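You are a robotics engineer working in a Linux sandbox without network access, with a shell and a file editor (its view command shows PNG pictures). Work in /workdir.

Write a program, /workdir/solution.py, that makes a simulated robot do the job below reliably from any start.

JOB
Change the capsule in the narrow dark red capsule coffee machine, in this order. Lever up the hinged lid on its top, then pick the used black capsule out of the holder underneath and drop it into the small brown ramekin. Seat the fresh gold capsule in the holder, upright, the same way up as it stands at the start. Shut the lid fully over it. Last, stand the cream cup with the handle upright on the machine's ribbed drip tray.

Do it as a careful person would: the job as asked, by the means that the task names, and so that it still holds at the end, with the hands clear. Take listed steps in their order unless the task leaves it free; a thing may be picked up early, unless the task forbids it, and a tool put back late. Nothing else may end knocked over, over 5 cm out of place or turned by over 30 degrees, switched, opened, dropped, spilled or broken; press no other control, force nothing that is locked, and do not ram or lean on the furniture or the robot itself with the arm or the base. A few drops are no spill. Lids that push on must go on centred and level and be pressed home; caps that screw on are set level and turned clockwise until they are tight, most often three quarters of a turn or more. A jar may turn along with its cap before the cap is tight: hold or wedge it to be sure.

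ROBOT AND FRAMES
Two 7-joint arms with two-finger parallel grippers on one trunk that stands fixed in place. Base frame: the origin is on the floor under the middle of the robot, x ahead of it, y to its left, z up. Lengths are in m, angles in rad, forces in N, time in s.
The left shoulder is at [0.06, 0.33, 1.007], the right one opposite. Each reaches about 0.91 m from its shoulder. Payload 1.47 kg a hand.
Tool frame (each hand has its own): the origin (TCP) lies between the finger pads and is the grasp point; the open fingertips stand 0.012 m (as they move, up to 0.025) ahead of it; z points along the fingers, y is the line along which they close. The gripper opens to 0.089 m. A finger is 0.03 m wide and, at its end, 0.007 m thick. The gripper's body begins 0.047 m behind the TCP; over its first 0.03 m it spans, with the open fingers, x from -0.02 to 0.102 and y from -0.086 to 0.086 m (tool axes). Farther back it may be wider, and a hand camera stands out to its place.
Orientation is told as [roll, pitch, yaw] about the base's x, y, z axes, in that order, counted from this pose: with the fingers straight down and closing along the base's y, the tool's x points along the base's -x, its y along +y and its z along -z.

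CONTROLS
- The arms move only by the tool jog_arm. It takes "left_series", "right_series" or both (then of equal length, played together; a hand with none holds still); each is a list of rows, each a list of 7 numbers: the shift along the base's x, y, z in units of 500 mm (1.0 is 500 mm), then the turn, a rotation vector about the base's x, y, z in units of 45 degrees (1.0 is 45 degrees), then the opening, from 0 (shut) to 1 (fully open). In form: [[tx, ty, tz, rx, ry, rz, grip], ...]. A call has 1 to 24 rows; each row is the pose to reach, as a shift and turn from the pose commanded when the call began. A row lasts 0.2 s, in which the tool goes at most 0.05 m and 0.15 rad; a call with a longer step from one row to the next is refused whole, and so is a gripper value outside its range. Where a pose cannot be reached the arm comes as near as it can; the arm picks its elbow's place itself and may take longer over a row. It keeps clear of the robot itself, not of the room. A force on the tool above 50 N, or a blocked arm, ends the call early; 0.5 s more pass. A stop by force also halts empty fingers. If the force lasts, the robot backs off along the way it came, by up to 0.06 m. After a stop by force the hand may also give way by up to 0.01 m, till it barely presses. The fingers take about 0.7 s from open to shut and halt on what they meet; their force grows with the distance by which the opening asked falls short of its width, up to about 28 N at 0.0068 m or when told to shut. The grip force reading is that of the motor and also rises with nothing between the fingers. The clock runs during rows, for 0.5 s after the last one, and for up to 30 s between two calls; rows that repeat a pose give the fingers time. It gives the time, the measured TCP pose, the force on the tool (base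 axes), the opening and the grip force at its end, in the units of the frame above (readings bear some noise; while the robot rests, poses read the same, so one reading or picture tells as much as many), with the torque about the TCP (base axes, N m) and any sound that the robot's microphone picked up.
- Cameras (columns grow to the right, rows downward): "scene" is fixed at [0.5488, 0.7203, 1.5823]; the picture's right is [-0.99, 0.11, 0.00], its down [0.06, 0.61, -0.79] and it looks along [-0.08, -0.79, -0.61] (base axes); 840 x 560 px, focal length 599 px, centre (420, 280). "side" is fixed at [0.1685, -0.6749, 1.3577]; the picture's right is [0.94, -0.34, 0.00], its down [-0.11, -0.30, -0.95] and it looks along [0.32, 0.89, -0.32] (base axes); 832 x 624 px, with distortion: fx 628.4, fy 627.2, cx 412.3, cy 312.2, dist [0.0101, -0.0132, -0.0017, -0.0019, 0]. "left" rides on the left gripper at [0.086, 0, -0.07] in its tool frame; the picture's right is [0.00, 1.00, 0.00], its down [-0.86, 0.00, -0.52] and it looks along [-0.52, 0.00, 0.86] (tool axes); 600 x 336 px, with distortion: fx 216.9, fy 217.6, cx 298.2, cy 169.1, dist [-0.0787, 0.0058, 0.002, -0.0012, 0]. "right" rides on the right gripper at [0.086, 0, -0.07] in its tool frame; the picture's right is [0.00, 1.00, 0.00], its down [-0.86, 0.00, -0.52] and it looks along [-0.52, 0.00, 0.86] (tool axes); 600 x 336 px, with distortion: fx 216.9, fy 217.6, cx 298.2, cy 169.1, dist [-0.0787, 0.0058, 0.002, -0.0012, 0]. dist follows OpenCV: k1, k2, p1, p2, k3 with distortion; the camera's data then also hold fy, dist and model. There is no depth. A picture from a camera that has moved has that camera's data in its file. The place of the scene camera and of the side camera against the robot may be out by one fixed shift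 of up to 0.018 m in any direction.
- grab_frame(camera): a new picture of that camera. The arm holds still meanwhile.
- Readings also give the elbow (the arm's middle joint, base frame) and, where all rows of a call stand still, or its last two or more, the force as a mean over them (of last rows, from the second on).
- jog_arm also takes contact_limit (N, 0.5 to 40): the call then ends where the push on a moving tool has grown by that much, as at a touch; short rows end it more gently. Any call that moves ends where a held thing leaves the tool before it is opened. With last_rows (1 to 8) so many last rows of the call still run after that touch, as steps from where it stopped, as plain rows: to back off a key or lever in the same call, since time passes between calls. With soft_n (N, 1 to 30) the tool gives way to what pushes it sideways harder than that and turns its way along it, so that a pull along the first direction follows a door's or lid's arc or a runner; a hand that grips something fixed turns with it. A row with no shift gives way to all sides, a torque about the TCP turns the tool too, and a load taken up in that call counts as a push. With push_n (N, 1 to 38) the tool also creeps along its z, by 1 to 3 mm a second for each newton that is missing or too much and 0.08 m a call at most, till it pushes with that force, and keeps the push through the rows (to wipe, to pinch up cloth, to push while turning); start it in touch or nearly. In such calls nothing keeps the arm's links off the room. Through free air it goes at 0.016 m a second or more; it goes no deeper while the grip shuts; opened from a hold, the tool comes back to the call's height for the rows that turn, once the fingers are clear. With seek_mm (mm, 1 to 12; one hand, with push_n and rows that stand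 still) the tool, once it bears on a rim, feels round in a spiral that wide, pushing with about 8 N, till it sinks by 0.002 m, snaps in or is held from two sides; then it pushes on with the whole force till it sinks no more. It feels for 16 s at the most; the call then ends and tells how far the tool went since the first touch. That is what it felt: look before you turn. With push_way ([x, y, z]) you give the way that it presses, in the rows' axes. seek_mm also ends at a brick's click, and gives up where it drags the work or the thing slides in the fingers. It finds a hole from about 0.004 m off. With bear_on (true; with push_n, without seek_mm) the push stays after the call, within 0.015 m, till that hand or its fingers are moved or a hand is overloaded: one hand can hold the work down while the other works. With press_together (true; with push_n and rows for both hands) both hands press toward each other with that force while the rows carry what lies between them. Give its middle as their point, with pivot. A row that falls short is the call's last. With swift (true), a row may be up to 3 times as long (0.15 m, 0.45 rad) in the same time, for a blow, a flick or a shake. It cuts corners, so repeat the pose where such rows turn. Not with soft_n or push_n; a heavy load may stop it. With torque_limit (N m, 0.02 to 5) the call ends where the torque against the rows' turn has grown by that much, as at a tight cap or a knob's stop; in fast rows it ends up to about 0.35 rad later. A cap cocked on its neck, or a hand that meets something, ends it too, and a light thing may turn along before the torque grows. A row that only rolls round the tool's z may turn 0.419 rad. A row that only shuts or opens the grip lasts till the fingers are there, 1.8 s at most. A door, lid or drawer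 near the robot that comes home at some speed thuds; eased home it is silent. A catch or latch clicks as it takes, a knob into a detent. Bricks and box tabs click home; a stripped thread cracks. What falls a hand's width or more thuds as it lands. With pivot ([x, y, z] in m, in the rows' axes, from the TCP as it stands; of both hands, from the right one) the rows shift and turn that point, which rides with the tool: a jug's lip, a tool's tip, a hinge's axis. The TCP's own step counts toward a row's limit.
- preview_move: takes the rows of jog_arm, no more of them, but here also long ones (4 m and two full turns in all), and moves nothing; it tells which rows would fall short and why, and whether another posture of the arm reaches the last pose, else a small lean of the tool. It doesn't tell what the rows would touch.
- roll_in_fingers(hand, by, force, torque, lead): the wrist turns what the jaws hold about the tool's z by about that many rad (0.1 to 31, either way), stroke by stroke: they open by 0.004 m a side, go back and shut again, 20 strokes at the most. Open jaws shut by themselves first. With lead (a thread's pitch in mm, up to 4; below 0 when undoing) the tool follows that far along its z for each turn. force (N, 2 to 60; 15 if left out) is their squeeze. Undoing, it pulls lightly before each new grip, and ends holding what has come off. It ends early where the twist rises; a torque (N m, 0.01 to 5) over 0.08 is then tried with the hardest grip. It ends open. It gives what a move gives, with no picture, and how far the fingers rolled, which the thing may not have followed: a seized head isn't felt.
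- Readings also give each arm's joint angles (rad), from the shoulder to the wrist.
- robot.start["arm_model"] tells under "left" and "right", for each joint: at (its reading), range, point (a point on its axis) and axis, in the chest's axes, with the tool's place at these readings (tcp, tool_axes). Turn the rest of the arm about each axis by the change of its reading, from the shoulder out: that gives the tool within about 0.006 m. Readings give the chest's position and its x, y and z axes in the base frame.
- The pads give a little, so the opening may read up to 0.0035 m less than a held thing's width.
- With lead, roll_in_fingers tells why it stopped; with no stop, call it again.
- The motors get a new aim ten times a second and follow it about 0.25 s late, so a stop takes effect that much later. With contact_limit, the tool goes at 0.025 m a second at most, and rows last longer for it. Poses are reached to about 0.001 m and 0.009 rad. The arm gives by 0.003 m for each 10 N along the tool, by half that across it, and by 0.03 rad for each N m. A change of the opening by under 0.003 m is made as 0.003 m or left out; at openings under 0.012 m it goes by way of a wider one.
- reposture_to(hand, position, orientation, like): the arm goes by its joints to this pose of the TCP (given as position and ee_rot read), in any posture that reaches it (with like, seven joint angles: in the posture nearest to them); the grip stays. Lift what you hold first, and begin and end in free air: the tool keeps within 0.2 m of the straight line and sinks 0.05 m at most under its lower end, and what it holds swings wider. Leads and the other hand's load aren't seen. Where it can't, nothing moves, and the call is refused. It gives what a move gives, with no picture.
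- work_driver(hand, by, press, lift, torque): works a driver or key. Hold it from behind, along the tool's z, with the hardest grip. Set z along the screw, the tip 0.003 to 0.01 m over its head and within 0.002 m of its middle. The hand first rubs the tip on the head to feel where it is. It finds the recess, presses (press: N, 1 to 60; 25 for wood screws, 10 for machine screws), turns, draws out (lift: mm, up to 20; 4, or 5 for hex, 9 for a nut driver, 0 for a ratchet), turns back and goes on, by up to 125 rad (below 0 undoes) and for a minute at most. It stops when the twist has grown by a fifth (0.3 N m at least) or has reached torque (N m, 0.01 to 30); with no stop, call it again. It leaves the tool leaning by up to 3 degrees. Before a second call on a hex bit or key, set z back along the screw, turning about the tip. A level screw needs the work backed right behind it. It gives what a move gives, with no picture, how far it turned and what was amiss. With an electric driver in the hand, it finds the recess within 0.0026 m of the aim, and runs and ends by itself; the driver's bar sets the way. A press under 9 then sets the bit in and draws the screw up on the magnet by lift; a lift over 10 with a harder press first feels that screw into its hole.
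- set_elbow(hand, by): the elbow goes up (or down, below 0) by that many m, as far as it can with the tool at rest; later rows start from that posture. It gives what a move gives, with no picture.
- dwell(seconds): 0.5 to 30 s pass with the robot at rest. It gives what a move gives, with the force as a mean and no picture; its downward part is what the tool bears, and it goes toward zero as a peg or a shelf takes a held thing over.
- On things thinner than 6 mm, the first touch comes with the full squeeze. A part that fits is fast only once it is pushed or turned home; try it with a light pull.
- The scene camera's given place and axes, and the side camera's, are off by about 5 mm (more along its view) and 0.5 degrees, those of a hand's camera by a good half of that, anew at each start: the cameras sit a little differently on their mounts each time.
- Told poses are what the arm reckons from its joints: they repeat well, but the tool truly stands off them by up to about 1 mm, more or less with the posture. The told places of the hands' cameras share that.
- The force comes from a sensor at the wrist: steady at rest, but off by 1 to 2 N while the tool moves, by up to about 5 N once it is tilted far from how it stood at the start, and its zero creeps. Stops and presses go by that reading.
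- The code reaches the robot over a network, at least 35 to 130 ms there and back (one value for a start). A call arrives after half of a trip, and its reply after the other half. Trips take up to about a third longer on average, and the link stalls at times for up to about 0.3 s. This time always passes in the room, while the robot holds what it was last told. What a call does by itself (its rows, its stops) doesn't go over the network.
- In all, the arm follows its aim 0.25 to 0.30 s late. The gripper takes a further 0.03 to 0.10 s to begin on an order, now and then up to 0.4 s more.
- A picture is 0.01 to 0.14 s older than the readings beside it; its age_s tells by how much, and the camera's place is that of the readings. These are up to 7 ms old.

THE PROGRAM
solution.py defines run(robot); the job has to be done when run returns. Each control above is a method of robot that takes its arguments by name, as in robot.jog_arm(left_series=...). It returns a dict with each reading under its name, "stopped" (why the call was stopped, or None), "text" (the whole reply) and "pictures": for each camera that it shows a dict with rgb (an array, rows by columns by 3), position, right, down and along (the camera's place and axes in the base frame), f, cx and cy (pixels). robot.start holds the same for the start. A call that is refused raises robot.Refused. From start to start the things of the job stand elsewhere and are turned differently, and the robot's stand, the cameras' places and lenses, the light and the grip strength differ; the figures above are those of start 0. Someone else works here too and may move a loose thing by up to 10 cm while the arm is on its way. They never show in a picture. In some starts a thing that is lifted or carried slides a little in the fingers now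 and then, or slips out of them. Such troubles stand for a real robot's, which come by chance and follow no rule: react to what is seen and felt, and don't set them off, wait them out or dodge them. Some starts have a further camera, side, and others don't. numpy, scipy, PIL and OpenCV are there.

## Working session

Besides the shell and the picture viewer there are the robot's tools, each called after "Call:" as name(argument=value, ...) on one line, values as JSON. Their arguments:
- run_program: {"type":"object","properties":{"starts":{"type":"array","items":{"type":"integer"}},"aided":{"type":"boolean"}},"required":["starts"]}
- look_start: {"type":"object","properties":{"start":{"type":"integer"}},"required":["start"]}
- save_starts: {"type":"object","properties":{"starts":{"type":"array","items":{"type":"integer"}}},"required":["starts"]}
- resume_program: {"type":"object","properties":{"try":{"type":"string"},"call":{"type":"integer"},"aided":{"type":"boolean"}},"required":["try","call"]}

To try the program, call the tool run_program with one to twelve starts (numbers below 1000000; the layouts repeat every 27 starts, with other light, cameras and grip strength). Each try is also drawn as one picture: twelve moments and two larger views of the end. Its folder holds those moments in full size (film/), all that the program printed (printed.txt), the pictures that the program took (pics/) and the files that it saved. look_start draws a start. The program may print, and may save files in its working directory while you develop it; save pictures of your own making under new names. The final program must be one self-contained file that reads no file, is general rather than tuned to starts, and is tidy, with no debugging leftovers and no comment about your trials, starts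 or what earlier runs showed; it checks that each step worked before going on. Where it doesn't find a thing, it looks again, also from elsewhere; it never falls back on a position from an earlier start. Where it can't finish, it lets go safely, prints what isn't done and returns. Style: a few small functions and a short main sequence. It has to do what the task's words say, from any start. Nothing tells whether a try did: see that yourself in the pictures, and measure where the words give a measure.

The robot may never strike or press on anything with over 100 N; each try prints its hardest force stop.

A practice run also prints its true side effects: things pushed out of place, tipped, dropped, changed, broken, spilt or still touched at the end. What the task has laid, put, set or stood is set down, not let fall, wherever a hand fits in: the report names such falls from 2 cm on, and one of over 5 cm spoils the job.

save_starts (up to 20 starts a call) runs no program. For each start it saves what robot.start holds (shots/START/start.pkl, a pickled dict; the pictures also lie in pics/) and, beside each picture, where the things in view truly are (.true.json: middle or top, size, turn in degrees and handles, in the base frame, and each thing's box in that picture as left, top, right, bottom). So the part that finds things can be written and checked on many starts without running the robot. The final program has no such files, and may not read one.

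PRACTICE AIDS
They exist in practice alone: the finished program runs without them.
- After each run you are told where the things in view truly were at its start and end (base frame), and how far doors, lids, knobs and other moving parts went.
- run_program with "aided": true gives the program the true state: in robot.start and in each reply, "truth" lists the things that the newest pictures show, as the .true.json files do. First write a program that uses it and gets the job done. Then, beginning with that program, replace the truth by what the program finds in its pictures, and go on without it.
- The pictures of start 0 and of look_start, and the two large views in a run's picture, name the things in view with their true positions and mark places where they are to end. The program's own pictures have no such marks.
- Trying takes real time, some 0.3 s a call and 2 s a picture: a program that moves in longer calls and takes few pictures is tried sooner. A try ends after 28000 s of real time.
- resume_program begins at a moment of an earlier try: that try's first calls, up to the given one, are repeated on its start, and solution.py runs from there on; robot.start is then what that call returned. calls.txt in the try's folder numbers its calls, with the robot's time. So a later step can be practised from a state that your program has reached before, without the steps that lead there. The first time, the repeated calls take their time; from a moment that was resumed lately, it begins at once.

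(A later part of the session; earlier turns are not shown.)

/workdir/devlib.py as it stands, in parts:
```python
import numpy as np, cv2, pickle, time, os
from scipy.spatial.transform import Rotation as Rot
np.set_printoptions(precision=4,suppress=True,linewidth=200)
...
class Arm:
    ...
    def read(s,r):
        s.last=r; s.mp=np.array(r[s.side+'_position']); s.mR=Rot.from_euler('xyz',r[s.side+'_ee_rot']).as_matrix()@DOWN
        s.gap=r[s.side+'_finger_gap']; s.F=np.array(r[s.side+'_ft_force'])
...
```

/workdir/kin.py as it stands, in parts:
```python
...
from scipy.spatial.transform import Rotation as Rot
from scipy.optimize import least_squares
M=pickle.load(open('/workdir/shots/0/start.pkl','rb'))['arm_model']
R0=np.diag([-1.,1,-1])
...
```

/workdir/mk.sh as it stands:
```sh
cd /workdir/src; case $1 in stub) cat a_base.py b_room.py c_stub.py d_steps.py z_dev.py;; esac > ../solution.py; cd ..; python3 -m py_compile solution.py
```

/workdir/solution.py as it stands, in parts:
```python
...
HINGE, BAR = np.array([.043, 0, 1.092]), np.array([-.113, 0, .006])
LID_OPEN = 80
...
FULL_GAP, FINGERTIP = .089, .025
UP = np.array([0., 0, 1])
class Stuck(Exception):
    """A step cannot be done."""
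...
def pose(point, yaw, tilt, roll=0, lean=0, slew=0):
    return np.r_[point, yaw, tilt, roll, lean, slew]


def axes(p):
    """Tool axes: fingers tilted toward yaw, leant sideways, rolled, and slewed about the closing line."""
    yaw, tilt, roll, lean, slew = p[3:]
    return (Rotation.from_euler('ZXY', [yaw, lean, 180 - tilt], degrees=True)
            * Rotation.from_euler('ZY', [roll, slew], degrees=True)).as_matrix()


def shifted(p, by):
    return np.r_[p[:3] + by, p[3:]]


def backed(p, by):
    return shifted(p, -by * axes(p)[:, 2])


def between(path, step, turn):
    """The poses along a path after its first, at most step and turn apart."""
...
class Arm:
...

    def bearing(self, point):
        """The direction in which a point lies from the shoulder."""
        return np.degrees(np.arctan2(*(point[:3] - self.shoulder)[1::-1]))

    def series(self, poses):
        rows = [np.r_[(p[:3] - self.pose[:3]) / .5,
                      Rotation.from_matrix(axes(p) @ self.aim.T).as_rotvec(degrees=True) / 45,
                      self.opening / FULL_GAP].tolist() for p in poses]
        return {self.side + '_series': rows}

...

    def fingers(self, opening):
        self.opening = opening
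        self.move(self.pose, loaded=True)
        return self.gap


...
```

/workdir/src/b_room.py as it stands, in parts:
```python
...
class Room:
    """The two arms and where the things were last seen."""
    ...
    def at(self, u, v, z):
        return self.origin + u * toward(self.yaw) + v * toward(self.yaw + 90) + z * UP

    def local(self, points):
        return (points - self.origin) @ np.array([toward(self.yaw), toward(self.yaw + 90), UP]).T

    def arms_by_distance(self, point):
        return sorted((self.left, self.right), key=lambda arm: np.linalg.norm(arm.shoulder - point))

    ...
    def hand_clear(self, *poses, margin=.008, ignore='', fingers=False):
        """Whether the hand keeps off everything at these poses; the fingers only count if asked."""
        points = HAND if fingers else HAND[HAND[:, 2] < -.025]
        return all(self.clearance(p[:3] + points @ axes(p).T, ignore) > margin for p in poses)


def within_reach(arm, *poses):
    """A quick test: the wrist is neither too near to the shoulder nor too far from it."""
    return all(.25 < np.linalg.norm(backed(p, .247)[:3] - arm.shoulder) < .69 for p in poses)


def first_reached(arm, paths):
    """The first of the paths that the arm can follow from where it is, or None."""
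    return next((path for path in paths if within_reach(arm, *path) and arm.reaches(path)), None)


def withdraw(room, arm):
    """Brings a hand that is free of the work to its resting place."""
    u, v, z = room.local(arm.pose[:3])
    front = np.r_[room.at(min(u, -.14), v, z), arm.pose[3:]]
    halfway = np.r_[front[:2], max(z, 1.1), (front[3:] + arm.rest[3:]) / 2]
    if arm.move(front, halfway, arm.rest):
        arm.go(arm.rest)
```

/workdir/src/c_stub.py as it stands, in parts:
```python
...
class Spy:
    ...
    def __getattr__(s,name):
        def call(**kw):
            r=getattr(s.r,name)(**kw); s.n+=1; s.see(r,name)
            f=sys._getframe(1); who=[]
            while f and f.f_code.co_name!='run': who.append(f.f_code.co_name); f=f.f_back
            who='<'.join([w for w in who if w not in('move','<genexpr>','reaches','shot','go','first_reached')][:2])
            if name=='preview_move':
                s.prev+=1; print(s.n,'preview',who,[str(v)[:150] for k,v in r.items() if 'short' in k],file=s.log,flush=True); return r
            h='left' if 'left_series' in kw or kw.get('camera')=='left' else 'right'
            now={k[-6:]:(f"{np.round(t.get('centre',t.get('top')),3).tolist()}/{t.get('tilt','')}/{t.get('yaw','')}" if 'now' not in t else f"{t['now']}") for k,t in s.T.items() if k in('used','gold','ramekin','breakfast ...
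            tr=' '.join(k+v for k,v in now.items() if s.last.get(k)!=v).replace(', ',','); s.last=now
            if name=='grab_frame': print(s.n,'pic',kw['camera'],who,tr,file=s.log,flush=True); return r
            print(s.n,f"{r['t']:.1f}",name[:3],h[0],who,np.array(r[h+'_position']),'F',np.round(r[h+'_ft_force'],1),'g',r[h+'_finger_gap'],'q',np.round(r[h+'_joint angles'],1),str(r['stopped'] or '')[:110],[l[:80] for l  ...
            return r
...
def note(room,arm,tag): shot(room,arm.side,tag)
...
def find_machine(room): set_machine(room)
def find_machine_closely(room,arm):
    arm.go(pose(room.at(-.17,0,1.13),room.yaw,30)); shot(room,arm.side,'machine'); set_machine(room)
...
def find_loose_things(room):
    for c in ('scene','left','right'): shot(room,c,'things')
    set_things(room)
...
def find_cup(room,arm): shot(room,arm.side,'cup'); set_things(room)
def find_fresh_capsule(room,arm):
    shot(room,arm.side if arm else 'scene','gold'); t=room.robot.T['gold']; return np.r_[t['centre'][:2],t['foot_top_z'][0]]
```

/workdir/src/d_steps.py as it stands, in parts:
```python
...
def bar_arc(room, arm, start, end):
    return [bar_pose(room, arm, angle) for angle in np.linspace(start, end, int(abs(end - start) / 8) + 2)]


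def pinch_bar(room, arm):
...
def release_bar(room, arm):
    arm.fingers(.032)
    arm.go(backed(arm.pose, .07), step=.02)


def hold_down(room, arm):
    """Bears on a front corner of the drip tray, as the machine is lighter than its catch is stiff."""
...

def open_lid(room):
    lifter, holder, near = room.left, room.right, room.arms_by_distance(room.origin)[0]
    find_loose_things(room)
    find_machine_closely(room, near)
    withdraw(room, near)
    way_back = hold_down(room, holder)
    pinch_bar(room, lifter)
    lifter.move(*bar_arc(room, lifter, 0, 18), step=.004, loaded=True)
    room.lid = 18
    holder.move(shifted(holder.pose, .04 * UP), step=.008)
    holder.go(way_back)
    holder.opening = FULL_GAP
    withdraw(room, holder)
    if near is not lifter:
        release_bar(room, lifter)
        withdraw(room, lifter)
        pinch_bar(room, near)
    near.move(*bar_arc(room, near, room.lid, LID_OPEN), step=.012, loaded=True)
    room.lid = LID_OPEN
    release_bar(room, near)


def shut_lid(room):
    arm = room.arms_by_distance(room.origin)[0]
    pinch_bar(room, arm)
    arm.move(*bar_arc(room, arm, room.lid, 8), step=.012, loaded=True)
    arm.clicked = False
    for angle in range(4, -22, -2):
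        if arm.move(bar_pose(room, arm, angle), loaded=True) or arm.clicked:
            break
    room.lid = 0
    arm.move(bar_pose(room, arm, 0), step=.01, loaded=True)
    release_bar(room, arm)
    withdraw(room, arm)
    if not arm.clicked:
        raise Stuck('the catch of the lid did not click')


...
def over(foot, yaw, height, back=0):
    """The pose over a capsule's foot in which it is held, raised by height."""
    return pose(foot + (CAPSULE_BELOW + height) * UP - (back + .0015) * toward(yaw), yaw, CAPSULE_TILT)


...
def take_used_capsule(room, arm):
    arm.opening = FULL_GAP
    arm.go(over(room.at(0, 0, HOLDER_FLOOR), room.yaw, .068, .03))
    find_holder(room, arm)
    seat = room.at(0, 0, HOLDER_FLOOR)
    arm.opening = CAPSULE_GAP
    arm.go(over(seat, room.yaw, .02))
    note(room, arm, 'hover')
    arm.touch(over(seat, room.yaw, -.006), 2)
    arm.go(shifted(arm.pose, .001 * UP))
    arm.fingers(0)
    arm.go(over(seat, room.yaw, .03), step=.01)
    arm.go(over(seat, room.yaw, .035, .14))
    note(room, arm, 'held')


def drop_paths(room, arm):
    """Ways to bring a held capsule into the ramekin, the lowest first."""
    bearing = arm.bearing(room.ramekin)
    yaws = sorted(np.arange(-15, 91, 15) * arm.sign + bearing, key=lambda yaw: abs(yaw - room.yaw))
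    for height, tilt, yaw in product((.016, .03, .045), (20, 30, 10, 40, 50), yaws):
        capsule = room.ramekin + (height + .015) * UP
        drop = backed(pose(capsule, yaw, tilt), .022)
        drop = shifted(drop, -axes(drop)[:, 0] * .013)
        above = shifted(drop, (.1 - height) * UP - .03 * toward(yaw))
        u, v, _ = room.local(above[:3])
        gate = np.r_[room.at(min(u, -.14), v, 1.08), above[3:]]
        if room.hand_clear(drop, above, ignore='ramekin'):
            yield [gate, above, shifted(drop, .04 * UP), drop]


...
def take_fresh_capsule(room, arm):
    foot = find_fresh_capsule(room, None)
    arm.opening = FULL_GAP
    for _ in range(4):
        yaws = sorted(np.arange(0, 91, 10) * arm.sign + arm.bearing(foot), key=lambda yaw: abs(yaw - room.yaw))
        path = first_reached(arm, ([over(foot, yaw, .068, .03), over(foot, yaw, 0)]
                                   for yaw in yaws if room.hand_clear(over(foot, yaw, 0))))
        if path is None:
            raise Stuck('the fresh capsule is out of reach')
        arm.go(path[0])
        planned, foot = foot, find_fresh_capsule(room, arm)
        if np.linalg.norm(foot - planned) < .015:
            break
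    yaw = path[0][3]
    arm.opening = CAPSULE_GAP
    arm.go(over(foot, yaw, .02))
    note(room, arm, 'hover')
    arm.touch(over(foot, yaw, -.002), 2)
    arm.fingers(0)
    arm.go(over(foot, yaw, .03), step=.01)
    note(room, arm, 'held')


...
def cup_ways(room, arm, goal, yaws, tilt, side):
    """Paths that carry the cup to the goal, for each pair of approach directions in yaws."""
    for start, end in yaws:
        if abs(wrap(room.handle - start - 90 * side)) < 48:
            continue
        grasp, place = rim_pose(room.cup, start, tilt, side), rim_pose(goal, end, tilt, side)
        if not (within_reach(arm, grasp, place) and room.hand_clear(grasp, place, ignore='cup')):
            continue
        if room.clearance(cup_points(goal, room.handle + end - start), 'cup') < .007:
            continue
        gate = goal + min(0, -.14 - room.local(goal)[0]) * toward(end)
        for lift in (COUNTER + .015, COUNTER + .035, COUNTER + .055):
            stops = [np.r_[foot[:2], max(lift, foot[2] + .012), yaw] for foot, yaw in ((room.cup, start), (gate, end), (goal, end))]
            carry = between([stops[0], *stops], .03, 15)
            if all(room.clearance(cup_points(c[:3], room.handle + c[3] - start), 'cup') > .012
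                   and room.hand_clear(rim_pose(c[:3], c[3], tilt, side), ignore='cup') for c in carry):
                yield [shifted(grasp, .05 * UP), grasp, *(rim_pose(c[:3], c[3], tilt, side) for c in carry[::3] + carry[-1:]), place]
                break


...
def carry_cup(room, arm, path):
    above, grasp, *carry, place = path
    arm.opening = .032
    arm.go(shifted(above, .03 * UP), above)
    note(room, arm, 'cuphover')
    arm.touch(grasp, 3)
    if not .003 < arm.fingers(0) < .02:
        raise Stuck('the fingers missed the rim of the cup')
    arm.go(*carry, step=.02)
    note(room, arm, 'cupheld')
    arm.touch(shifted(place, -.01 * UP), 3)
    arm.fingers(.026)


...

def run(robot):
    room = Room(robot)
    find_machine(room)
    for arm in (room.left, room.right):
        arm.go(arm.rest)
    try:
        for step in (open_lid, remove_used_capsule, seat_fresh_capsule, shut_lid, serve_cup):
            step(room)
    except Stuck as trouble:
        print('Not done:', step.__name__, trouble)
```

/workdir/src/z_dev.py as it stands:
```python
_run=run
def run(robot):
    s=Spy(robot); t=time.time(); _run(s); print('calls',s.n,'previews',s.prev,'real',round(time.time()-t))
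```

```bash
cd /workdir && sed -n '17,200p' runs/011_start0/log.txt | sed 's/stopped in row//; s/the force on the tool changed by as much.*ing//' | cut -c1-230 | awk 'NR>=1 && NR<=95'
```

```text
17 33.3 jog l open_lid [0.6141 0.1463 1.1399] F [ 5.7  1.9 -4.1] g 0.0099 q [ 0.7 -0.1 -0.6  2.4 -0.6 -0.5 -1. ]   ne lid20.1 holder[0.686,0.141,1.065]//-90.0
18 35.1 jog r open_lid [0.6195 0.0907 0.9238] F [ 0.5  0.4 -0.3] g 0.0 q [ 0.5  0.5  0.2  1.7 -0.1  0.5 -2.9]   ne lid20.3
19 36.8 jog r open_lid [0.5584 0.0404 1.0253] F [-0.1 -0.1 -0.1] g 0.0 q [ 0.4  0.2  0.2  1.9 -0.   0.6 -2.9]   ne lid17.7
20 42.0 jog r withdraw<open_lid [ 0.3305 -0.2795  1.2497] F [ 0.2  0.3 -0.1] g 0.0889 q [ 0.3 -0.5 -0.1  1.6 -0.   2.  -2.7]   ne lid18.4 holder[0.682,0.137,1.065]//-90.0
21 46.4 jog l open_lid [0.7051 0.1427 1.2092] F [-2.4 -2.6 -0.8] g 0.0099 q [ 2.1 -0.6 -1.6  1.7 -0.7  0.5 -1.1]   ne lid80.0
22 48.4 jog l fingers<release_bar [0.7063 0.1456 1.211 ] F [ 0.1  0.3 -0.2] g 0.0319 q [ 2.1 -0.6 -1.6  1.7 -0.7  0.5 -1.1]   ne lid79.9
23 49.9 jog l release_bar<open_lid [0.6562 0.1746 1.2507] F [0.4 0.7 0. ] g 0.0319 q [ 1.8 -0.6 -1.2  1.8 -0.7  0.6 -1.1]   
24 54.2 jog l take_used_capsule<remove_used_capsule [0.6536 0.1408 1.1745] F [0.2 0.5 0. ] g 0.0889 q [ 2.4 -0.6 -1.6  1.4 -0.9  1.3 -2.4]   
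25 pic left find_holder<take_used_capsule used[0.683,0.137,1.078]/0/-180.0
26 55.9 jog l take_used_capsule<remove_used_capsule [0.6804 0.137  1.1265] F [-0.1  0.  -0.1] g 0.0405 q [ 2.5 -0.6 -1.7  1.4 -1.   1.2 -2.3]   
27 pic left note<take_used_capsule 
28 58.4 jog l touch<take_used_capsule [0.6807 0.1376 1.1076] F [-0.2  0.5  0.8] g 0.0405 q [ 2.5 -0.6 -1.7  1.5 -1.   1.2 -2.3]  9 (left hand): the force on the tool changed by as much as was asked; the commanded pose now li  
29 59.3 jog l take_used_capsule<remove_used_capsule [0.6806 0.1377 1.1081] F [0.  0.4 0.3] g 0.0405 q [ 2.5 -0.6 -1.7  1.5 -1.   1.2 -2.3]   
30 60.5 jog l fingers<take_used_capsule [0.6805 0.1373 1.1082] F [0.2 0.6 0.5] g 0.0244 q [ 2.5 -0.6 -1.7  1.5 -1.   1.2 -2.3]   used[0.683,0.136,1.079]/0/-180.0
31 61.8 jog l take_used_capsule<remove_used_capsule [0.6805 0.1362 1.137 ] F [0.5 0.3 0.4] g 0.0244 q [ 2.5 -0.6 -1.7  1.4 -1.   1.3 -2.3]   used[0.683,0.136,1.107]/0/-180.0
32 63.3 jog l take_used_capsule<remove_used_capsule [0.5403 0.1374 1.142 ] F [0.2 0.6 0.3] g 0.0244 q [ 1.9 -0.6 -1.   1.9 -0.9  1.3 -2.1]   used[0.542,0.137,1.112]/0/-179.0
33 pic left note<take_used_capsule 
34 preview drop_in_ramekin<remove_used_capsule []
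35 65.4 jog l drop_in_ramekin<remove_used_capsule [0.4492 0.0436 1.    ] F [ 0.2  0.4 -0.1] g 0.0244 q [ 2.  -0.5 -1.2  2.2 -0.8  1.1 -2. ]   used[0.446,0.043,0.97]/10/176.0
36 pic left find_ramekin<drop_in_ramekin 
37 66.6 jog l drop_in_ramekin<remove_used_capsule [0.4791 0.0413 0.9559] F [0.  0.2 0.4] g 0.0244 q [ 2.2 -0.4 -1.4  2.2 -0.8  0.9 -2. ]   used[0.476,0.041,0.926]/10/176.0
38 70.1 jog l touch<drop_in_ramekin [0.4794 0.0413 0.9154] F [ 0.3 -0.2  0.1] g 0.0244 q [ 2.3 -0.4 -1.6  2.2 -0.9  0.8 -1.9]   used[0.476,0.041,0.886]/10/176.0
39 pic left note<drop_in_ramekin 
40 71.3 jog l fingers<drop_in_ramekin [0.4794 0.0412 0.9159] F [-0.2 -0.2  0.3] g 0.0361 q [ 2.3 -0.4 -1.6  2.2 -0.9  0.8 -1.9]   amekin[0.478,0.041,0.881]/0/23.0 used[0.475,0.04,0.877]/0/175.0
41 73.1 jog l drop_in_ramekin<remove_used_capsule [0.45   0.0445 1.0003] F [-0.4  0.1  0.2] g 0.0361 q [ 2.  -0.5 -1.2  2.2 -0.8  1.1 -2. ]   
42 pic left note<drop_in_ramekin 
43 74.5 jog l drop_in_ramekin<remove_used_capsule [0.4496 0.0431 1.0805] F [-0.1  0.2 -0.2] g 0.0361 q [ 2.  -0.5 -1.   2.  -0.7  1.3 -2. ]   
44 pic scene find_fresh_capsule<take_fresh_capsule 
45 preview take_fresh_capsule<seat_fresh_capsule []
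46 76.8 jog l take_fresh_capsule<seat_fresh_capsule [0.4785 0.2822 0.9734] F [ 0.2 -0.2 -0.2] g 0.0889 q [ 1.4 -1.  -1.   2.6 -1.3  1.1 -2. ]   
47 pic left find_fresh_capsule<take_fresh_capsule 
48 78.6 jog l take_fresh_capsule<seat_fresh_capsule [0.5081 0.2849 0.9259] F [-0.1  0.4  0.1] g 0.0405 q [ 1.5 -0.9 -1.2  2.5 -1.4  1.  -2. ]   
49 pic left note<take_fresh_capsule 
50 81.0 jog l touch<take_fresh_capsule [0.5083 0.2843 0.9037] F [ 0.   0.5 -0.1] g 0.0405 q [ 1.5 -0.9 -1.3  2.5 -1.5  0.9 -1.9]   
51 82.0 jog l fingers<take_fresh_capsule [0.5083 0.2843 0.9038] F [-0.1  0.3  0.4] g 0.0268 q [ 1.5 -0.9 -1.3  2.5 -1.5  0.9 -1.9]   gold[0.51,0.284,0.878]/0/-180.0
52 83.5 jog l take_fresh_capsule<seat_fresh_capsule [0.5083 0.2842 0.9362] F [-0.6 -0.1  0. ] g 0.0268 q [ 1.5 -0.9 -1.2  2.5 -1.4  1.  -2. ]   gold[0.51,0.284,0.91]/0/-180.0
53 pic left note<take_fresh_capsule 
54 87.7 jog l seat_fresh_capsule [0.6601 0.1367 1.1461] F [-0.3  0.2 -0.1] g 0.0268 q [ 2.4 -0.6 -1.6  1.5 -0.9  1.2 -2.3]   gold[0.662,0.136,1.12]/0/176.0
55 pic left note<seat_fresh_capsule 
56 88.9 jog l seat_fresh_capsule [0.6799 0.1373 1.1284] F [0.1 0.1 0.2] g 0.0268 q [ 2.5 -0.6 -1.7  1.4 -1.   1.2 -2.3]   gold[0.682,0.136,1.102]/0/176.0
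57 pic left note<seat_fresh_capsule gold[0.682,0.136,1.101]/0/176.0
58 91.8 jog l touch<seat_fresh_capsule [0.6802 0.137  1.105 ] F [0.  0.1 1. ] g 0.0268 q [ 2.5 -0.6 -1.7  1.5 -1.   1.2 -2.3]  10 (left hand): the force on the tool changed by as much as was asked; the commanded pose now l  gold[0
59 94.0 jog l fingers<seat_fresh_capsule [0.6803 0.137  1.105 ] F [0.2 2.2 0.6] g 0.0299 q [ 2.5 -0.6 -1.7  1.5 -1.   1.2 -2.3]   gold[0.682,0.136,1.078]/0/176.0
60 95.3 jog l seat_fresh_capsule [0.68   0.1362 1.1274] F [ 0.1  0.6 -0.1] g 0.0304 q [ 2.5 -0.6 -1.7  1.4 -1.   1.2 -2.3]   
61 96.3 jog l seat_fresh_capsule [0.6506 0.1372 1.176 ] F [0.4 0.7 0.3] g 0.0889 q [ 2.4 -0.5 -1.6  1.4 -0.9  1.3 -2.4]   
62 pic left note<seat_fresh_capsule 
63 101.1 jog l pinch_bar<shut_lid [0.678  0.1558 1.232 ] F [0.1 0.3 0.4] g 0.0319 q [ 1.9 -0.5 -1.4  1.7 -0.6  0.5 -1.2]   
64 103.2 jog l pinch_bar<shut_lid [0.7028 0.1415 1.2122] F [0.  0.2 0.4] g 0.0319 q [ 2.1 -0.5 -1.6  1.7 -0.6  0.5 -1.2]   
65 105.2 jog l fingers<pinch_bar [0.7028 0.1409 1.2108] F [-0.3 -1.3  0. ] g 0.0099 q [ 2.1 -0.5 -1.6  1.7 -0.6  0.5 -1.2]   ne lid80.0 holder[0.683,0.137,1.065]//-90.0
66 109.9 jog l shut_lid [0.6059 0.1419 1.1256] F [0.8 0.  1.5] g 0.0099 q [ 0.8 -0.1 -0.6  2.4 -0.5 -0.6 -1.2]   ne lid12.7 gold[0.681,0.137,1.078]/0/176.0 holder[0.682,0.138,1.065]//-90.0
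67 110.8 jog l shut_lid [0.6041 0.1419 1.118 ] F [ 1.1 -0.1  1.4] g 0.0099 q [ 0.8 -0.1 -0.6  2.5 -0.4 -0.6 -1.2]   ne lid8.9
68 111.7 jog l shut_lid [0.6028 0.1419 1.1101] F [ 0.6 -0.1  1.2] g 0.0099 q [ 0.8 -0.  -0.6  2.5 -0.4 -0.7 -1.2]   ne lid4.8
69 112.5 jog l shut_lid [0.6022 0.1419 1.1057] F [2.4 0.  0.7] g 0.0099 q [ 0.8 -0.  -0.6  2.5 -0.4 -0.7 -1.2]   ne lid2.7
70 113.6 jog l shut_lid [0.6022 0.142  1.105 ] F [2.7 0.2 4.5] g 0.0099 q [ 0.8  0.  -0.6  2.5 -0.4 -0.8 -1.3]   ne lid2.4
71 114.5 jog l shut_lid [0.6021 0.142  1.1043] F [2.1 0.1 8.4] g 0.0099 q [ 0.8  0.  -0.6  2.5 -0.4 -0.8 -1.3]   ne lid2.2
72 115.3 jog l shut_lid [0.6021 0.1421 1.1034] F [ 1.8  0.1 13.3] g 0.0099 q [ 0.8  0.  -0.6  2.5 -0.3 -0.8 -1.3]   ne lid2.0
73 116.2 jog l shut_lid [0.6019 0.142  1.1031] F [ 0.3  0.7 17.3] g 0.0099 q [ 0.8  0.1 -0.6  2.5 -0.3 -0.9 -1.3]   ne lid1.9
74 117.0 jog l shut_lid [0.6019 0.1421 1.1026] F [-2.8  1.6 21.9] g 0.0099 q [ 0.8  0.1 -0.6  2.5 -0.3 -0.9 -1.3]   ne lid1.7
75 117.9 jog l shut_lid [0.6019 0.142  1.099 ] F [-2.7  1.1 23.7] g 0.0099 q [ 0.8  0.1 -0.6  2.5 -0.3 -0.9 -1.3]  ['heard: click'] ne lid-0.0
76 119.2 jog l shut_lid [0.6021 0.1422 1.1002] F [1.9 0.7 0.1] g 0.0099 q [ 0.8  0.  -0.6  2.5 -0.4 -0.8 -1.2]   ne lid0.0
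77 121.0 jog l fingers<release_bar [0.6018 0.1411 1.1004] F [-0.2  0.5  0. ] g 0.0319 q [ 0.8  0.  -0.6  2.5 -0.4 -0.8 -1.3]   ne lid-0.0
78 122.5 jog l release_bar<shut_lid [0.5392 0.1709 1.1138] F [-0.1  0.6 -0.1] g 0.0319 q [ 0.7 -0.3 -0.5  2.7 -0.3 -0.7 -1.4]   
79 127.2 jog l withdraw<shut_lid [0.4645 0.2096 1.1627] F [ 0.4 -0.1  0. ] g 0.0319 q [ 0.5 -0.4 -0.1  2.  -0.2  1.3 -2.1]   
80 129.6 jog l withdraw<shut_lid [0.33   0.2799 1.2505] F [-0.3  0.2  0.3] g 0.0319 q [ 0.6 -0.5 -0.2  1.6 -0.1  2.  -2.5]   
81 pic scene find_loose_things<serve_cup 
82 pic left find_loose_things<serve_cup 
83 pic right find_loose_things<serve_cup 
84 preview view_cup<serve_cup []
85 132.8 jog r view_cup<serve_cup [ 0.4322 -0.1827  1.0597] F [0.8 0.3 0. ] g 0.0889 q [ 0.4 -0.4 -0.   2.2 -0.1  1.2 -2.8]   
86 pic right find_cup<view_cup 
87 preview serve_cup []
88 137.8 jog r carry_cup<serve_cup [ 0.4708 -0.2093  1.021 ] F [0.6 0.2 0. ] g 0.0317 q [ 0.1 -0.1  0.1  2.   0.1  1.3 -0.6]   
89 139.2 jog r carry_cup<serve_cup [ 0.4768 -0.2132  0.9854] F [0.6 0.3 0.5] g 0.0317 q [ 0.1 -0.1  0.1  2.1  0.1  1.2 -0.2]   
90 pic right note<carry_cup 
91 143.5 jog r touch<carry_cup [ 0.4771 -0.2131  0.9351] F [0.5 0.1 0.1] g 0.0317 q [ 0.1 -0.1  0.1  2.2  0.1  1.  -0.2]   
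92 144.7 jog r fingers<carry_cup [ 0.4776 -0.2126  0.9362] F [1.3 1.8 2.7] g 0.0073 q [ 0.1 -0.1  0.1  2.2  0.2  1.  -0.3]   st cup[0.477,-0.168,0.899]/1/12.0
93 149.4 jog r carry_cup<serve_cup [ 0.5029 -0.1615  0.9506] F [ 0.5  0.  -1.9] g 0.0073 q [ 0.2  0.1  0.2  1.9  0.   1.2 -1.3]   st cup[0.46,-0.147,0.913]/2/83.0
94 154.0 jog r carry_cup<serve_cup [ 0.4712 -0.1147  0.9498] F [ 0.4  0.1 -2.1] g 0.0073 q [ 0.2  0.1  0.3  2.  -0.1  1.2 -2.3]   st cup[0.445,-0.152,0.912]/2/158.0
95 156.7 jog r carry_cup<serve_cup [ 0.4461 -0.1106  0.9504] F [ 0.4  0.1 -1.8] g 0.0073 q [ 0.2 -0.1  0.3  2.1 -0.1  1.1 -2.9]   st cup[0.445,-0.156,0.912]/2/-169.0
96 pic right note<carry_cup 
97 158.8 jog r touch<carry_cup [ 0.4464 -0.1107  0.9372] F [ 0.3  0.1 -1.3] g 0.0073 q [ 0.2 -0.   0.3  2.2 -0.1  1.  -2.9]  7 (right hand): the force on the tool changed by as much as was asked; the commanded pose now l  st cup[0
98 160.2 jog r fingers<carry_cup [ 0.4464 -0.1106  0.9374] F [0.5 0.  0.2] g 0.0255 q [ 0.2 -0.   0.3  2.2 -0.1  1.  -2.9]   st cup[0.445,-0.154,0.898]/0/-170.0
99 161.7 jog r serve_cup [ 0.4419 -0.1022  1.0167] F [0.4 0.4 0.1] g 0.0255 q [ 0.2 -0.1  0.3  2.  -0.1  1.3 -2.9]   
100 pic right find_cup<serve_cup 
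101 preview view_cup<serve_cup []
102 163.4 jog r view_cup<serve_cup [ 0.4353 -0.1632  1.0599] F [0.6 0.5 0.1] g 0.0889 q [ 0.2 -0.4  0.2  2.2  0.   1.2 -2.9]   
103 pic right find_cup<view_cup 
104 preview serve_cup []
105 167.0 jog r carry_cup<serve_cup [ 0.5038 -0.1328  0.9855] F [ 0.4 -0.2  0.6] g 0.0319 q [ 0.1  0.1  0.3  1.8 -0.   1.3 -1.5]   st cup[0.446,-0.156,0.898]/0/-169.0
106 pic right note<carry_cup st cup[0.46,-0.19,0.9]/7/-168.0
107 171.2 jog r touch<carry_cup [ 0.5039 -0.1331  0.9345] F [0.  0.  0.1] g 0.0319 q [ 0.1  0.2  0.3  1.9 -0.1  1.2 -1.5]   st cup[0.47,-0.209,0.898]/0/-168.0
108 172.2 jog r fingers<carry_cup [ 0.5041 -0.133   0.9354] F [-0.1  0.1  0.3] g 0.0 q [ 0.1  0.2  0.3  1.9 -0.1  1.2 -1.5]   
```

```bash
cd /workdir && cut -c1-240 runs/011_start16/log.txt | tail -16
```

```text
8 8.1 jog r withdraw<open_lid [ 0.3302 -0.2795  1.2504] F [-0.1  0.3  0.1] g 0.089 q [ 1.1 -0.6 -0.5  1.6 -0.3  2.  -2.3]   
9 preview hold_down<open_lid []
10 11.3 jog r hold_down<open_lid [ 0.5382 -0.4089  0.9353] F [-0.2 -0.1 -0.2] g 0.0 q [ 1.2 -0.8 -1.3  2.4 -1.2  0.7 -2.1]   
11 14.2 jog r touch<hold_down [ 0.5385 -0.4096  0.909 ] F [ 0.   0.1 -0.2] g 0.0 q [ 1.3 -0.7 -1.4  2.4 -1.3  0.7 -2.1] stopped in row 12 (right hand): the force on the tool changed by as much as was asked; the commanded pose now   
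12 16.8 jog r hold_down<open_lid [ 0.5387 -0.4095  0.9089] F [-9.8 -2.2 28.8] g 0.0 q [ 1.3 -0.7 -1.4  2.4 -1.3  0.6 -2.1]   
13 22.2 jog l pinch_bar<open_lid [ 0.4584 -0.0679  1.1676] F [-0.2 -0.7 -0.6] g 0.0323 q [ 1.1 -0.2 -0.3  2.  -0.2  0.6 -1.7]   
14 26.7 jog l pinch_bar<open_lid [ 0.5531 -0.3283  1.1064] F [-0.4  0.  -0.8] g 0.0323 q [ 0.3  0.9  1.1  1.3  0.5 -0.2 -2.8]   
15 28.7 jog l pinch_bar<open_lid [ 0.5652 -0.3601  1.1   ] F [ 0.5 -0.6 -1.2] g 0.0323 q [ 0.5  1.   0.9  1.1  0.4 -0.1 -2.6]   
16 29.7 jog l fingers<pinch_bar [ 0.5651 -0.3613  1.1002] F [ 2.  -2.7  0. ] g 0.0099 q [ 0.5  1.   0.9  1.1  0.4 -0.1 -2.6]   
17 33.0 jog l open_lid [ 0.5709 -0.3648  1.1022] F [ -8.   15.2 -17.7] g 0.0099 q [ 0.6  0.9  0.6  1.   0.4  0.2 -2.3]   ne lid0.1 holder[0.624,-0.424,1.065]//-135.0
18 34.8 jog r open_lid [ 0.5383 -0.4095  0.9325] F [-0.3  0.1 -0.2] g 0.0 q [ 1.2 -0.7 -1.3  2.4 -1.2  0.7 -2.2]   holder[0.625,-0.427,1.068]//-135.0
19 36.2 jog r open_lid [ 0.4579 -0.4024  1.0257] F [-0.2 -0.2  0. ] g 0.0 q [ 0.9 -1.  -0.9  2.5 -1.   1.  -2.3]   holder[0.625,-0.428,1.069]//-135.0
20 39.8 jog r withdraw<open_lid [ 0.3302 -0.2802  1.2506] F [-0.2  0.   0.1] g 0.0883 q [ 1.1 -0.6 -0.5  1.6 -0.3  2.  -2.3]   ne lid24.7 holder[0.617,-0.415,1.065]//-135.0
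21 41.9 jog l fingers<release_bar [ 0.5709 -0.3626  1.1507] F [-0.1 -0.3 -1. ] g 0.0323 q [ 0.6  0.9  0.6  0.9  0.4  0.2 -2.3]   ne lid26.3
22 43.4 jog l release_bar<open_lid [ 0.5495 -0.3026  1.1544] F [ 0.3 -0.5 -1.1] g 0.0323 q [ 0.3  0.7  0.9  1.4  0.5  0.  -2.5]   ne lid24.1
23 47.6 jog l withdraw<open_lid [ 0.5433 -0.2964  1.155 ] F [ 0.  -0.3 -0.7] g 0.0323 q [ 1.   0.9 -0.1  0.5 -0.1  1.1 -1.7]   
```

```bash
cd /workdir
python3 - <<'EOF'
s=open('src/a_base.py').read()
a=s.index("    def series(self, poses):"); b=s.index("    def fingers(self")
s=s[:a]+'''    def row(self, p):
        turn = Rotation.from_matrix(axes(p) @ self.aim.T).as_rotvec(degrees=True)
        return np.r_[(p[:3] - self.pose[:3]) / .5, turn / 45, self.opening / FULL_GAP]

    def reaches(self, path):
        """Whether the arm can follow a path from where it is."""
        if not all(.25 < np.linalg.norm(backed(p, .247)[:3] - self.shoulder) < .69 for p in path):
            return False
        rows = [self.row(p).tolist() for p in between([self.pose, *path], .3, 60)]
        return f'{self.side} hand would fall short' not in self.robot.preview_move(**{self.side + '_series': rows[-24:]})

    def move(self, *path, step=.04, loaded=False, **options):
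        """Follows a path in rows of at most this step; returns why it ended early, or None."""
        poses = between([self.pose, *path], step, min(8, step * 400))
        while poses:
            start = self.row(self.pose)
            lag = int(np.linalg.norm(start[3:6]) / .015)
            rows = [start * [0, 0, 0, k, k, k, 1] for k in np.linspace(0, 1, min(lag, 24), endpoint=False)[::-1] * -1 + 1] if lag else []
            part, poses = poses[:20], poses[20:]
            rows = [self.row(p) for p in part]
            reply = self.robot.jog_arm(**{self.side + '_series': [row.tolist() for row in rows]}, **options)
            self.read(reply)
            self.clicked |= 'heard: click' in reply['text']
            self.pose, self.aim = part[-1], axes(part[-1])
            if reply['stopped'] or not loaded and np.linalg.norm(self.place - self.pose[:3]) > .005:
                self.pose, self.aim = pose_like(self.place, self.axes, part), self.axes
                return reply['stopped'] or 'fell short'
        return None

    def go(self, *path, **options):
        """Follows a path through free air."""
        trouble = self.move(*path, **options)
        if trouble == 'fell short':
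            trouble = self.move(path[-1], **options)
        if trouble:
            raise Stuck(f'the {self.side} arm was stopped on its way ({trouble})')

    def touch(self, target, force):
        """Creeps toward a pose; tells whether the hand met something."""
        return self.move(target, step=.004, contact_limit=force) is not None

'''+s[b:]
s=s.replace('''            start = self.row(self.pose)
            lag = int(np.linalg.norm(start[3:6]) / .015)
            rows = [start * [0, 0, 0, k, k, k, 1] for k in np.linspace(0, 1, min(lag, 24), endpoint=False)[::-1] * -1 + 1] if lag else []
''','').replace('''            rows = [self.row(p) for p in part]
            reply = self.robot.jog_arm(**{self.side + '_series': [row.tolist() for row in rows]}, **options)
''','''            reply = self.robot.jog_arm(**{self.side + '_series': [self.row(p) for p in part]}, **options)
''').replace("self.opening / FULL_GAP]\n","self.opening / FULL_GAP].tolist()\n").replace("[self.row(p).tolist() for p in between","[self.row(p) for p in between")
s=s.replace("self.pose, self.aim = pose_like(self.place, self.axes, part), self.axes","self.pose = self.measured_pose(part)\n                self.aim = self.axes")
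s=s.replace('''    def bearing(self, point):''','''    def measured_pose(self, planned):
        """Where the tool is, told in angles near to those of the nearest planned pose."""
        def misfit(angles):
            return Rotation.from_matrix(axes(np.r_[0, 0, 0, angles]) @ self.axes.T).as_rotvec(degrees=True)

        angles = min((p[3:] for p in planned), key=lambda a: np.linalg.norm(misfit(a)))
        if np.linalg.norm(misfit(angles)) > 1:
            angles = least_squares(lambda a: np.r_[misfit(a), .02 * (a - angles)], angles).x
        return np.r_[self.place, angles]

    def bearing(self, point):''')
s=s.replace("from scipy.spatial","from scipy.optimize import least_squares\nfrom scipy.spatial")
s=s.replace("min(8, step * 400)","min(7.5, step * 400)")
open('src/a_base.py','w').write(s)

s=open('src/b_room.py').read()
a=s.index("def within_reach")
s=s[:a]+'''def first_reached(arm, paths):
    """The first of the paths that the arm can follow from where it is, or None."""
    return next((path for path in paths if arm.reaches(path)), None)


def withdraw(room, arm):
    """Brings a hand that is free of the work to its resting place."""
    u, v, z = room.local(arm.pose[:3])
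    front = np.r_[room.at(min(u, -.15), v, z if u > -.15 else max(z, 1.02)), arm.pose[3:]]
    arm.go(front, arm.rest)


'''
open('src/b_room.py','w').write(s)

s=open('src/d_steps.py').read()
s=s.replace("if not (within_reach(arm, grasp, place) and room.hand_clear(grasp, place, ignore='cup')):","if not room.hand_clear(grasp, place, ignore='cup'):")
a=s.index("def open_lid"); b=s.index("def shut_lid")
s=s[:a]+'''def release_catch(room, arm):
    """Pulls the pinched bar up, giving way sideways, until the lid follows."""
    shut = arm.place[2]
    while arm.place[2] < shut + .014:
        pull = .005 * UP + .0004 * arm.force * [1, 1, 0]
        if arm.move(shifted(arm.pose, pull), loaded=True) or arm.force[2] < -46 or arm.gap < .004:
            raise Stuck('the catch of the lid does not give')
    room.lid = np.degrees(np.arcsin((arm.place[2] - shut) / -BAR[0]))


def lift_off(room, holder, way_back):
    holder.move(shifted(holder.pose, .04 * UP), step=.008)
    holder.go(way_back)
    withdraw(room, holder)


def open_lid(room):
    lifter, holder, near = room.left, room.right, room.arms_by_distance(room.origin)[0]
    find_loose_things(room)
    find_machine_closely(room, near)
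    withdraw(room, near)
    way_back = hold_down(room, holder)
    pinch_bar(room, lifter)
    release_catch(room, lifter)
    if near is not lifter:
        release_bar(room, lifter)
        withdraw(room, lifter)
        lift_off(room, holder, way_back)
        pinch_bar(room, near)
    near.move(*bar_arc(room, near, room.lid + 3, LID_OPEN), step=.012, loaded=True)
    room.lid = LID_OPEN
    release_bar(room, near)
    if near is lifter:
        lift_off(room, holder, way_back)


'''+s[b:]
s=s.replace("(.016, .03, .045), (20","(.024, .036, .048), (20").replace("arm.touch(over(foot, yaw, -.002), 2)","arm.touch(over(foot, yaw, -.001), 2)")
s=s.replace("""    arm.go(shifted(above, .03 * UP), above)
    note(room, arm, 'cuphover')
""","""    arm.go(shifted(above, .03 * UP), above)
    planned = room.cup
    find_cup(room, arm)
    if np.linalg.norm(room.cup - planned) > .006:
        raise Stuck('the cup has moved')
""")
s=s.replace("""    note(room, arm, 'hover')
    arm.touch(over(foot""","""    if np.linalg.norm(find_fresh_capsule(room, arm) - foot) > .004:
        raise Stuck('the fresh capsule has moved')
    arm.touch(over(foot""")
s=s.replace("""    arm = room.arms_by_distance(room.origin)[0]
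    take_used_capsule(room, arm)
""","""    arm = room.arms_by_distance(room.origin)[0]
    if room.robot.T.get('used',{'centre':[0,0,2]})['centre'][2]<1.05:
        print('used fell', room.robot.T['used']); find_loose_things(room); return
    take_used_capsule(room, arm)
""")
a=s.index("def run(robot)")
s=s[:a]+'''def let_go(room):
    """Opens the hands and takes them out of the way."""
    for arm in (room.left, room.right):
        if np.linalg.norm(arm.pose[:3] - arm.rest[:3]) > .01:
            arm.fingers(max(arm.opening, .036))
            arm.move(backed(arm.pose, .05), step=.015)
            withdraw(room, arm)


def run(robot):
    room = Room(robot)
    find_machine(room)
    for arm in (room.left, room.right):
        arm.go(arm.rest)
    for step in (open_lid, remove_used_capsule, seat_fresh_capsule, shut_lid, serve_cup):
        for attempt in range(3):
            try:
                step(room)
                break
            except Stuck as trouble:
                print(robot.n, step.__name__, str(trouble)[:150])
                try:
                    let_go(room)
                except Stuck as t:
                    print('let_go', t); return
        else:
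            print('Not done:', step.__name__)
            return
'''
open('src/d_steps.py','w').write(s)
s=open('src/c_stub.py').read()
s=s.replace("""'F',np.round(r[h+'_ft_force'],1),""","""'F',np.round(r[h+'_ft_force'],1),'o',round(np.linalg.norm(r[('left' if h=='right' else 'right')+'_ft_force'])),""").replace("str(r['stopped'] or '')[:110]","str(r['stopped'] or '').replace('stopped in row','STOP').replace('the force on the tool changed by as much as was asked','touch').split('; the comm')[0][:150]")
s=s.replace("t=room.robot.T['gold']; return","t=room.robot.T['gold']\n    if t['tilt']>20: raise Stuck('gold lies '+str(t))\n    return")
open('src/c_stub.py','w').write(s)
EOF
sh mk.sh stub
```

```text
(no output)
```

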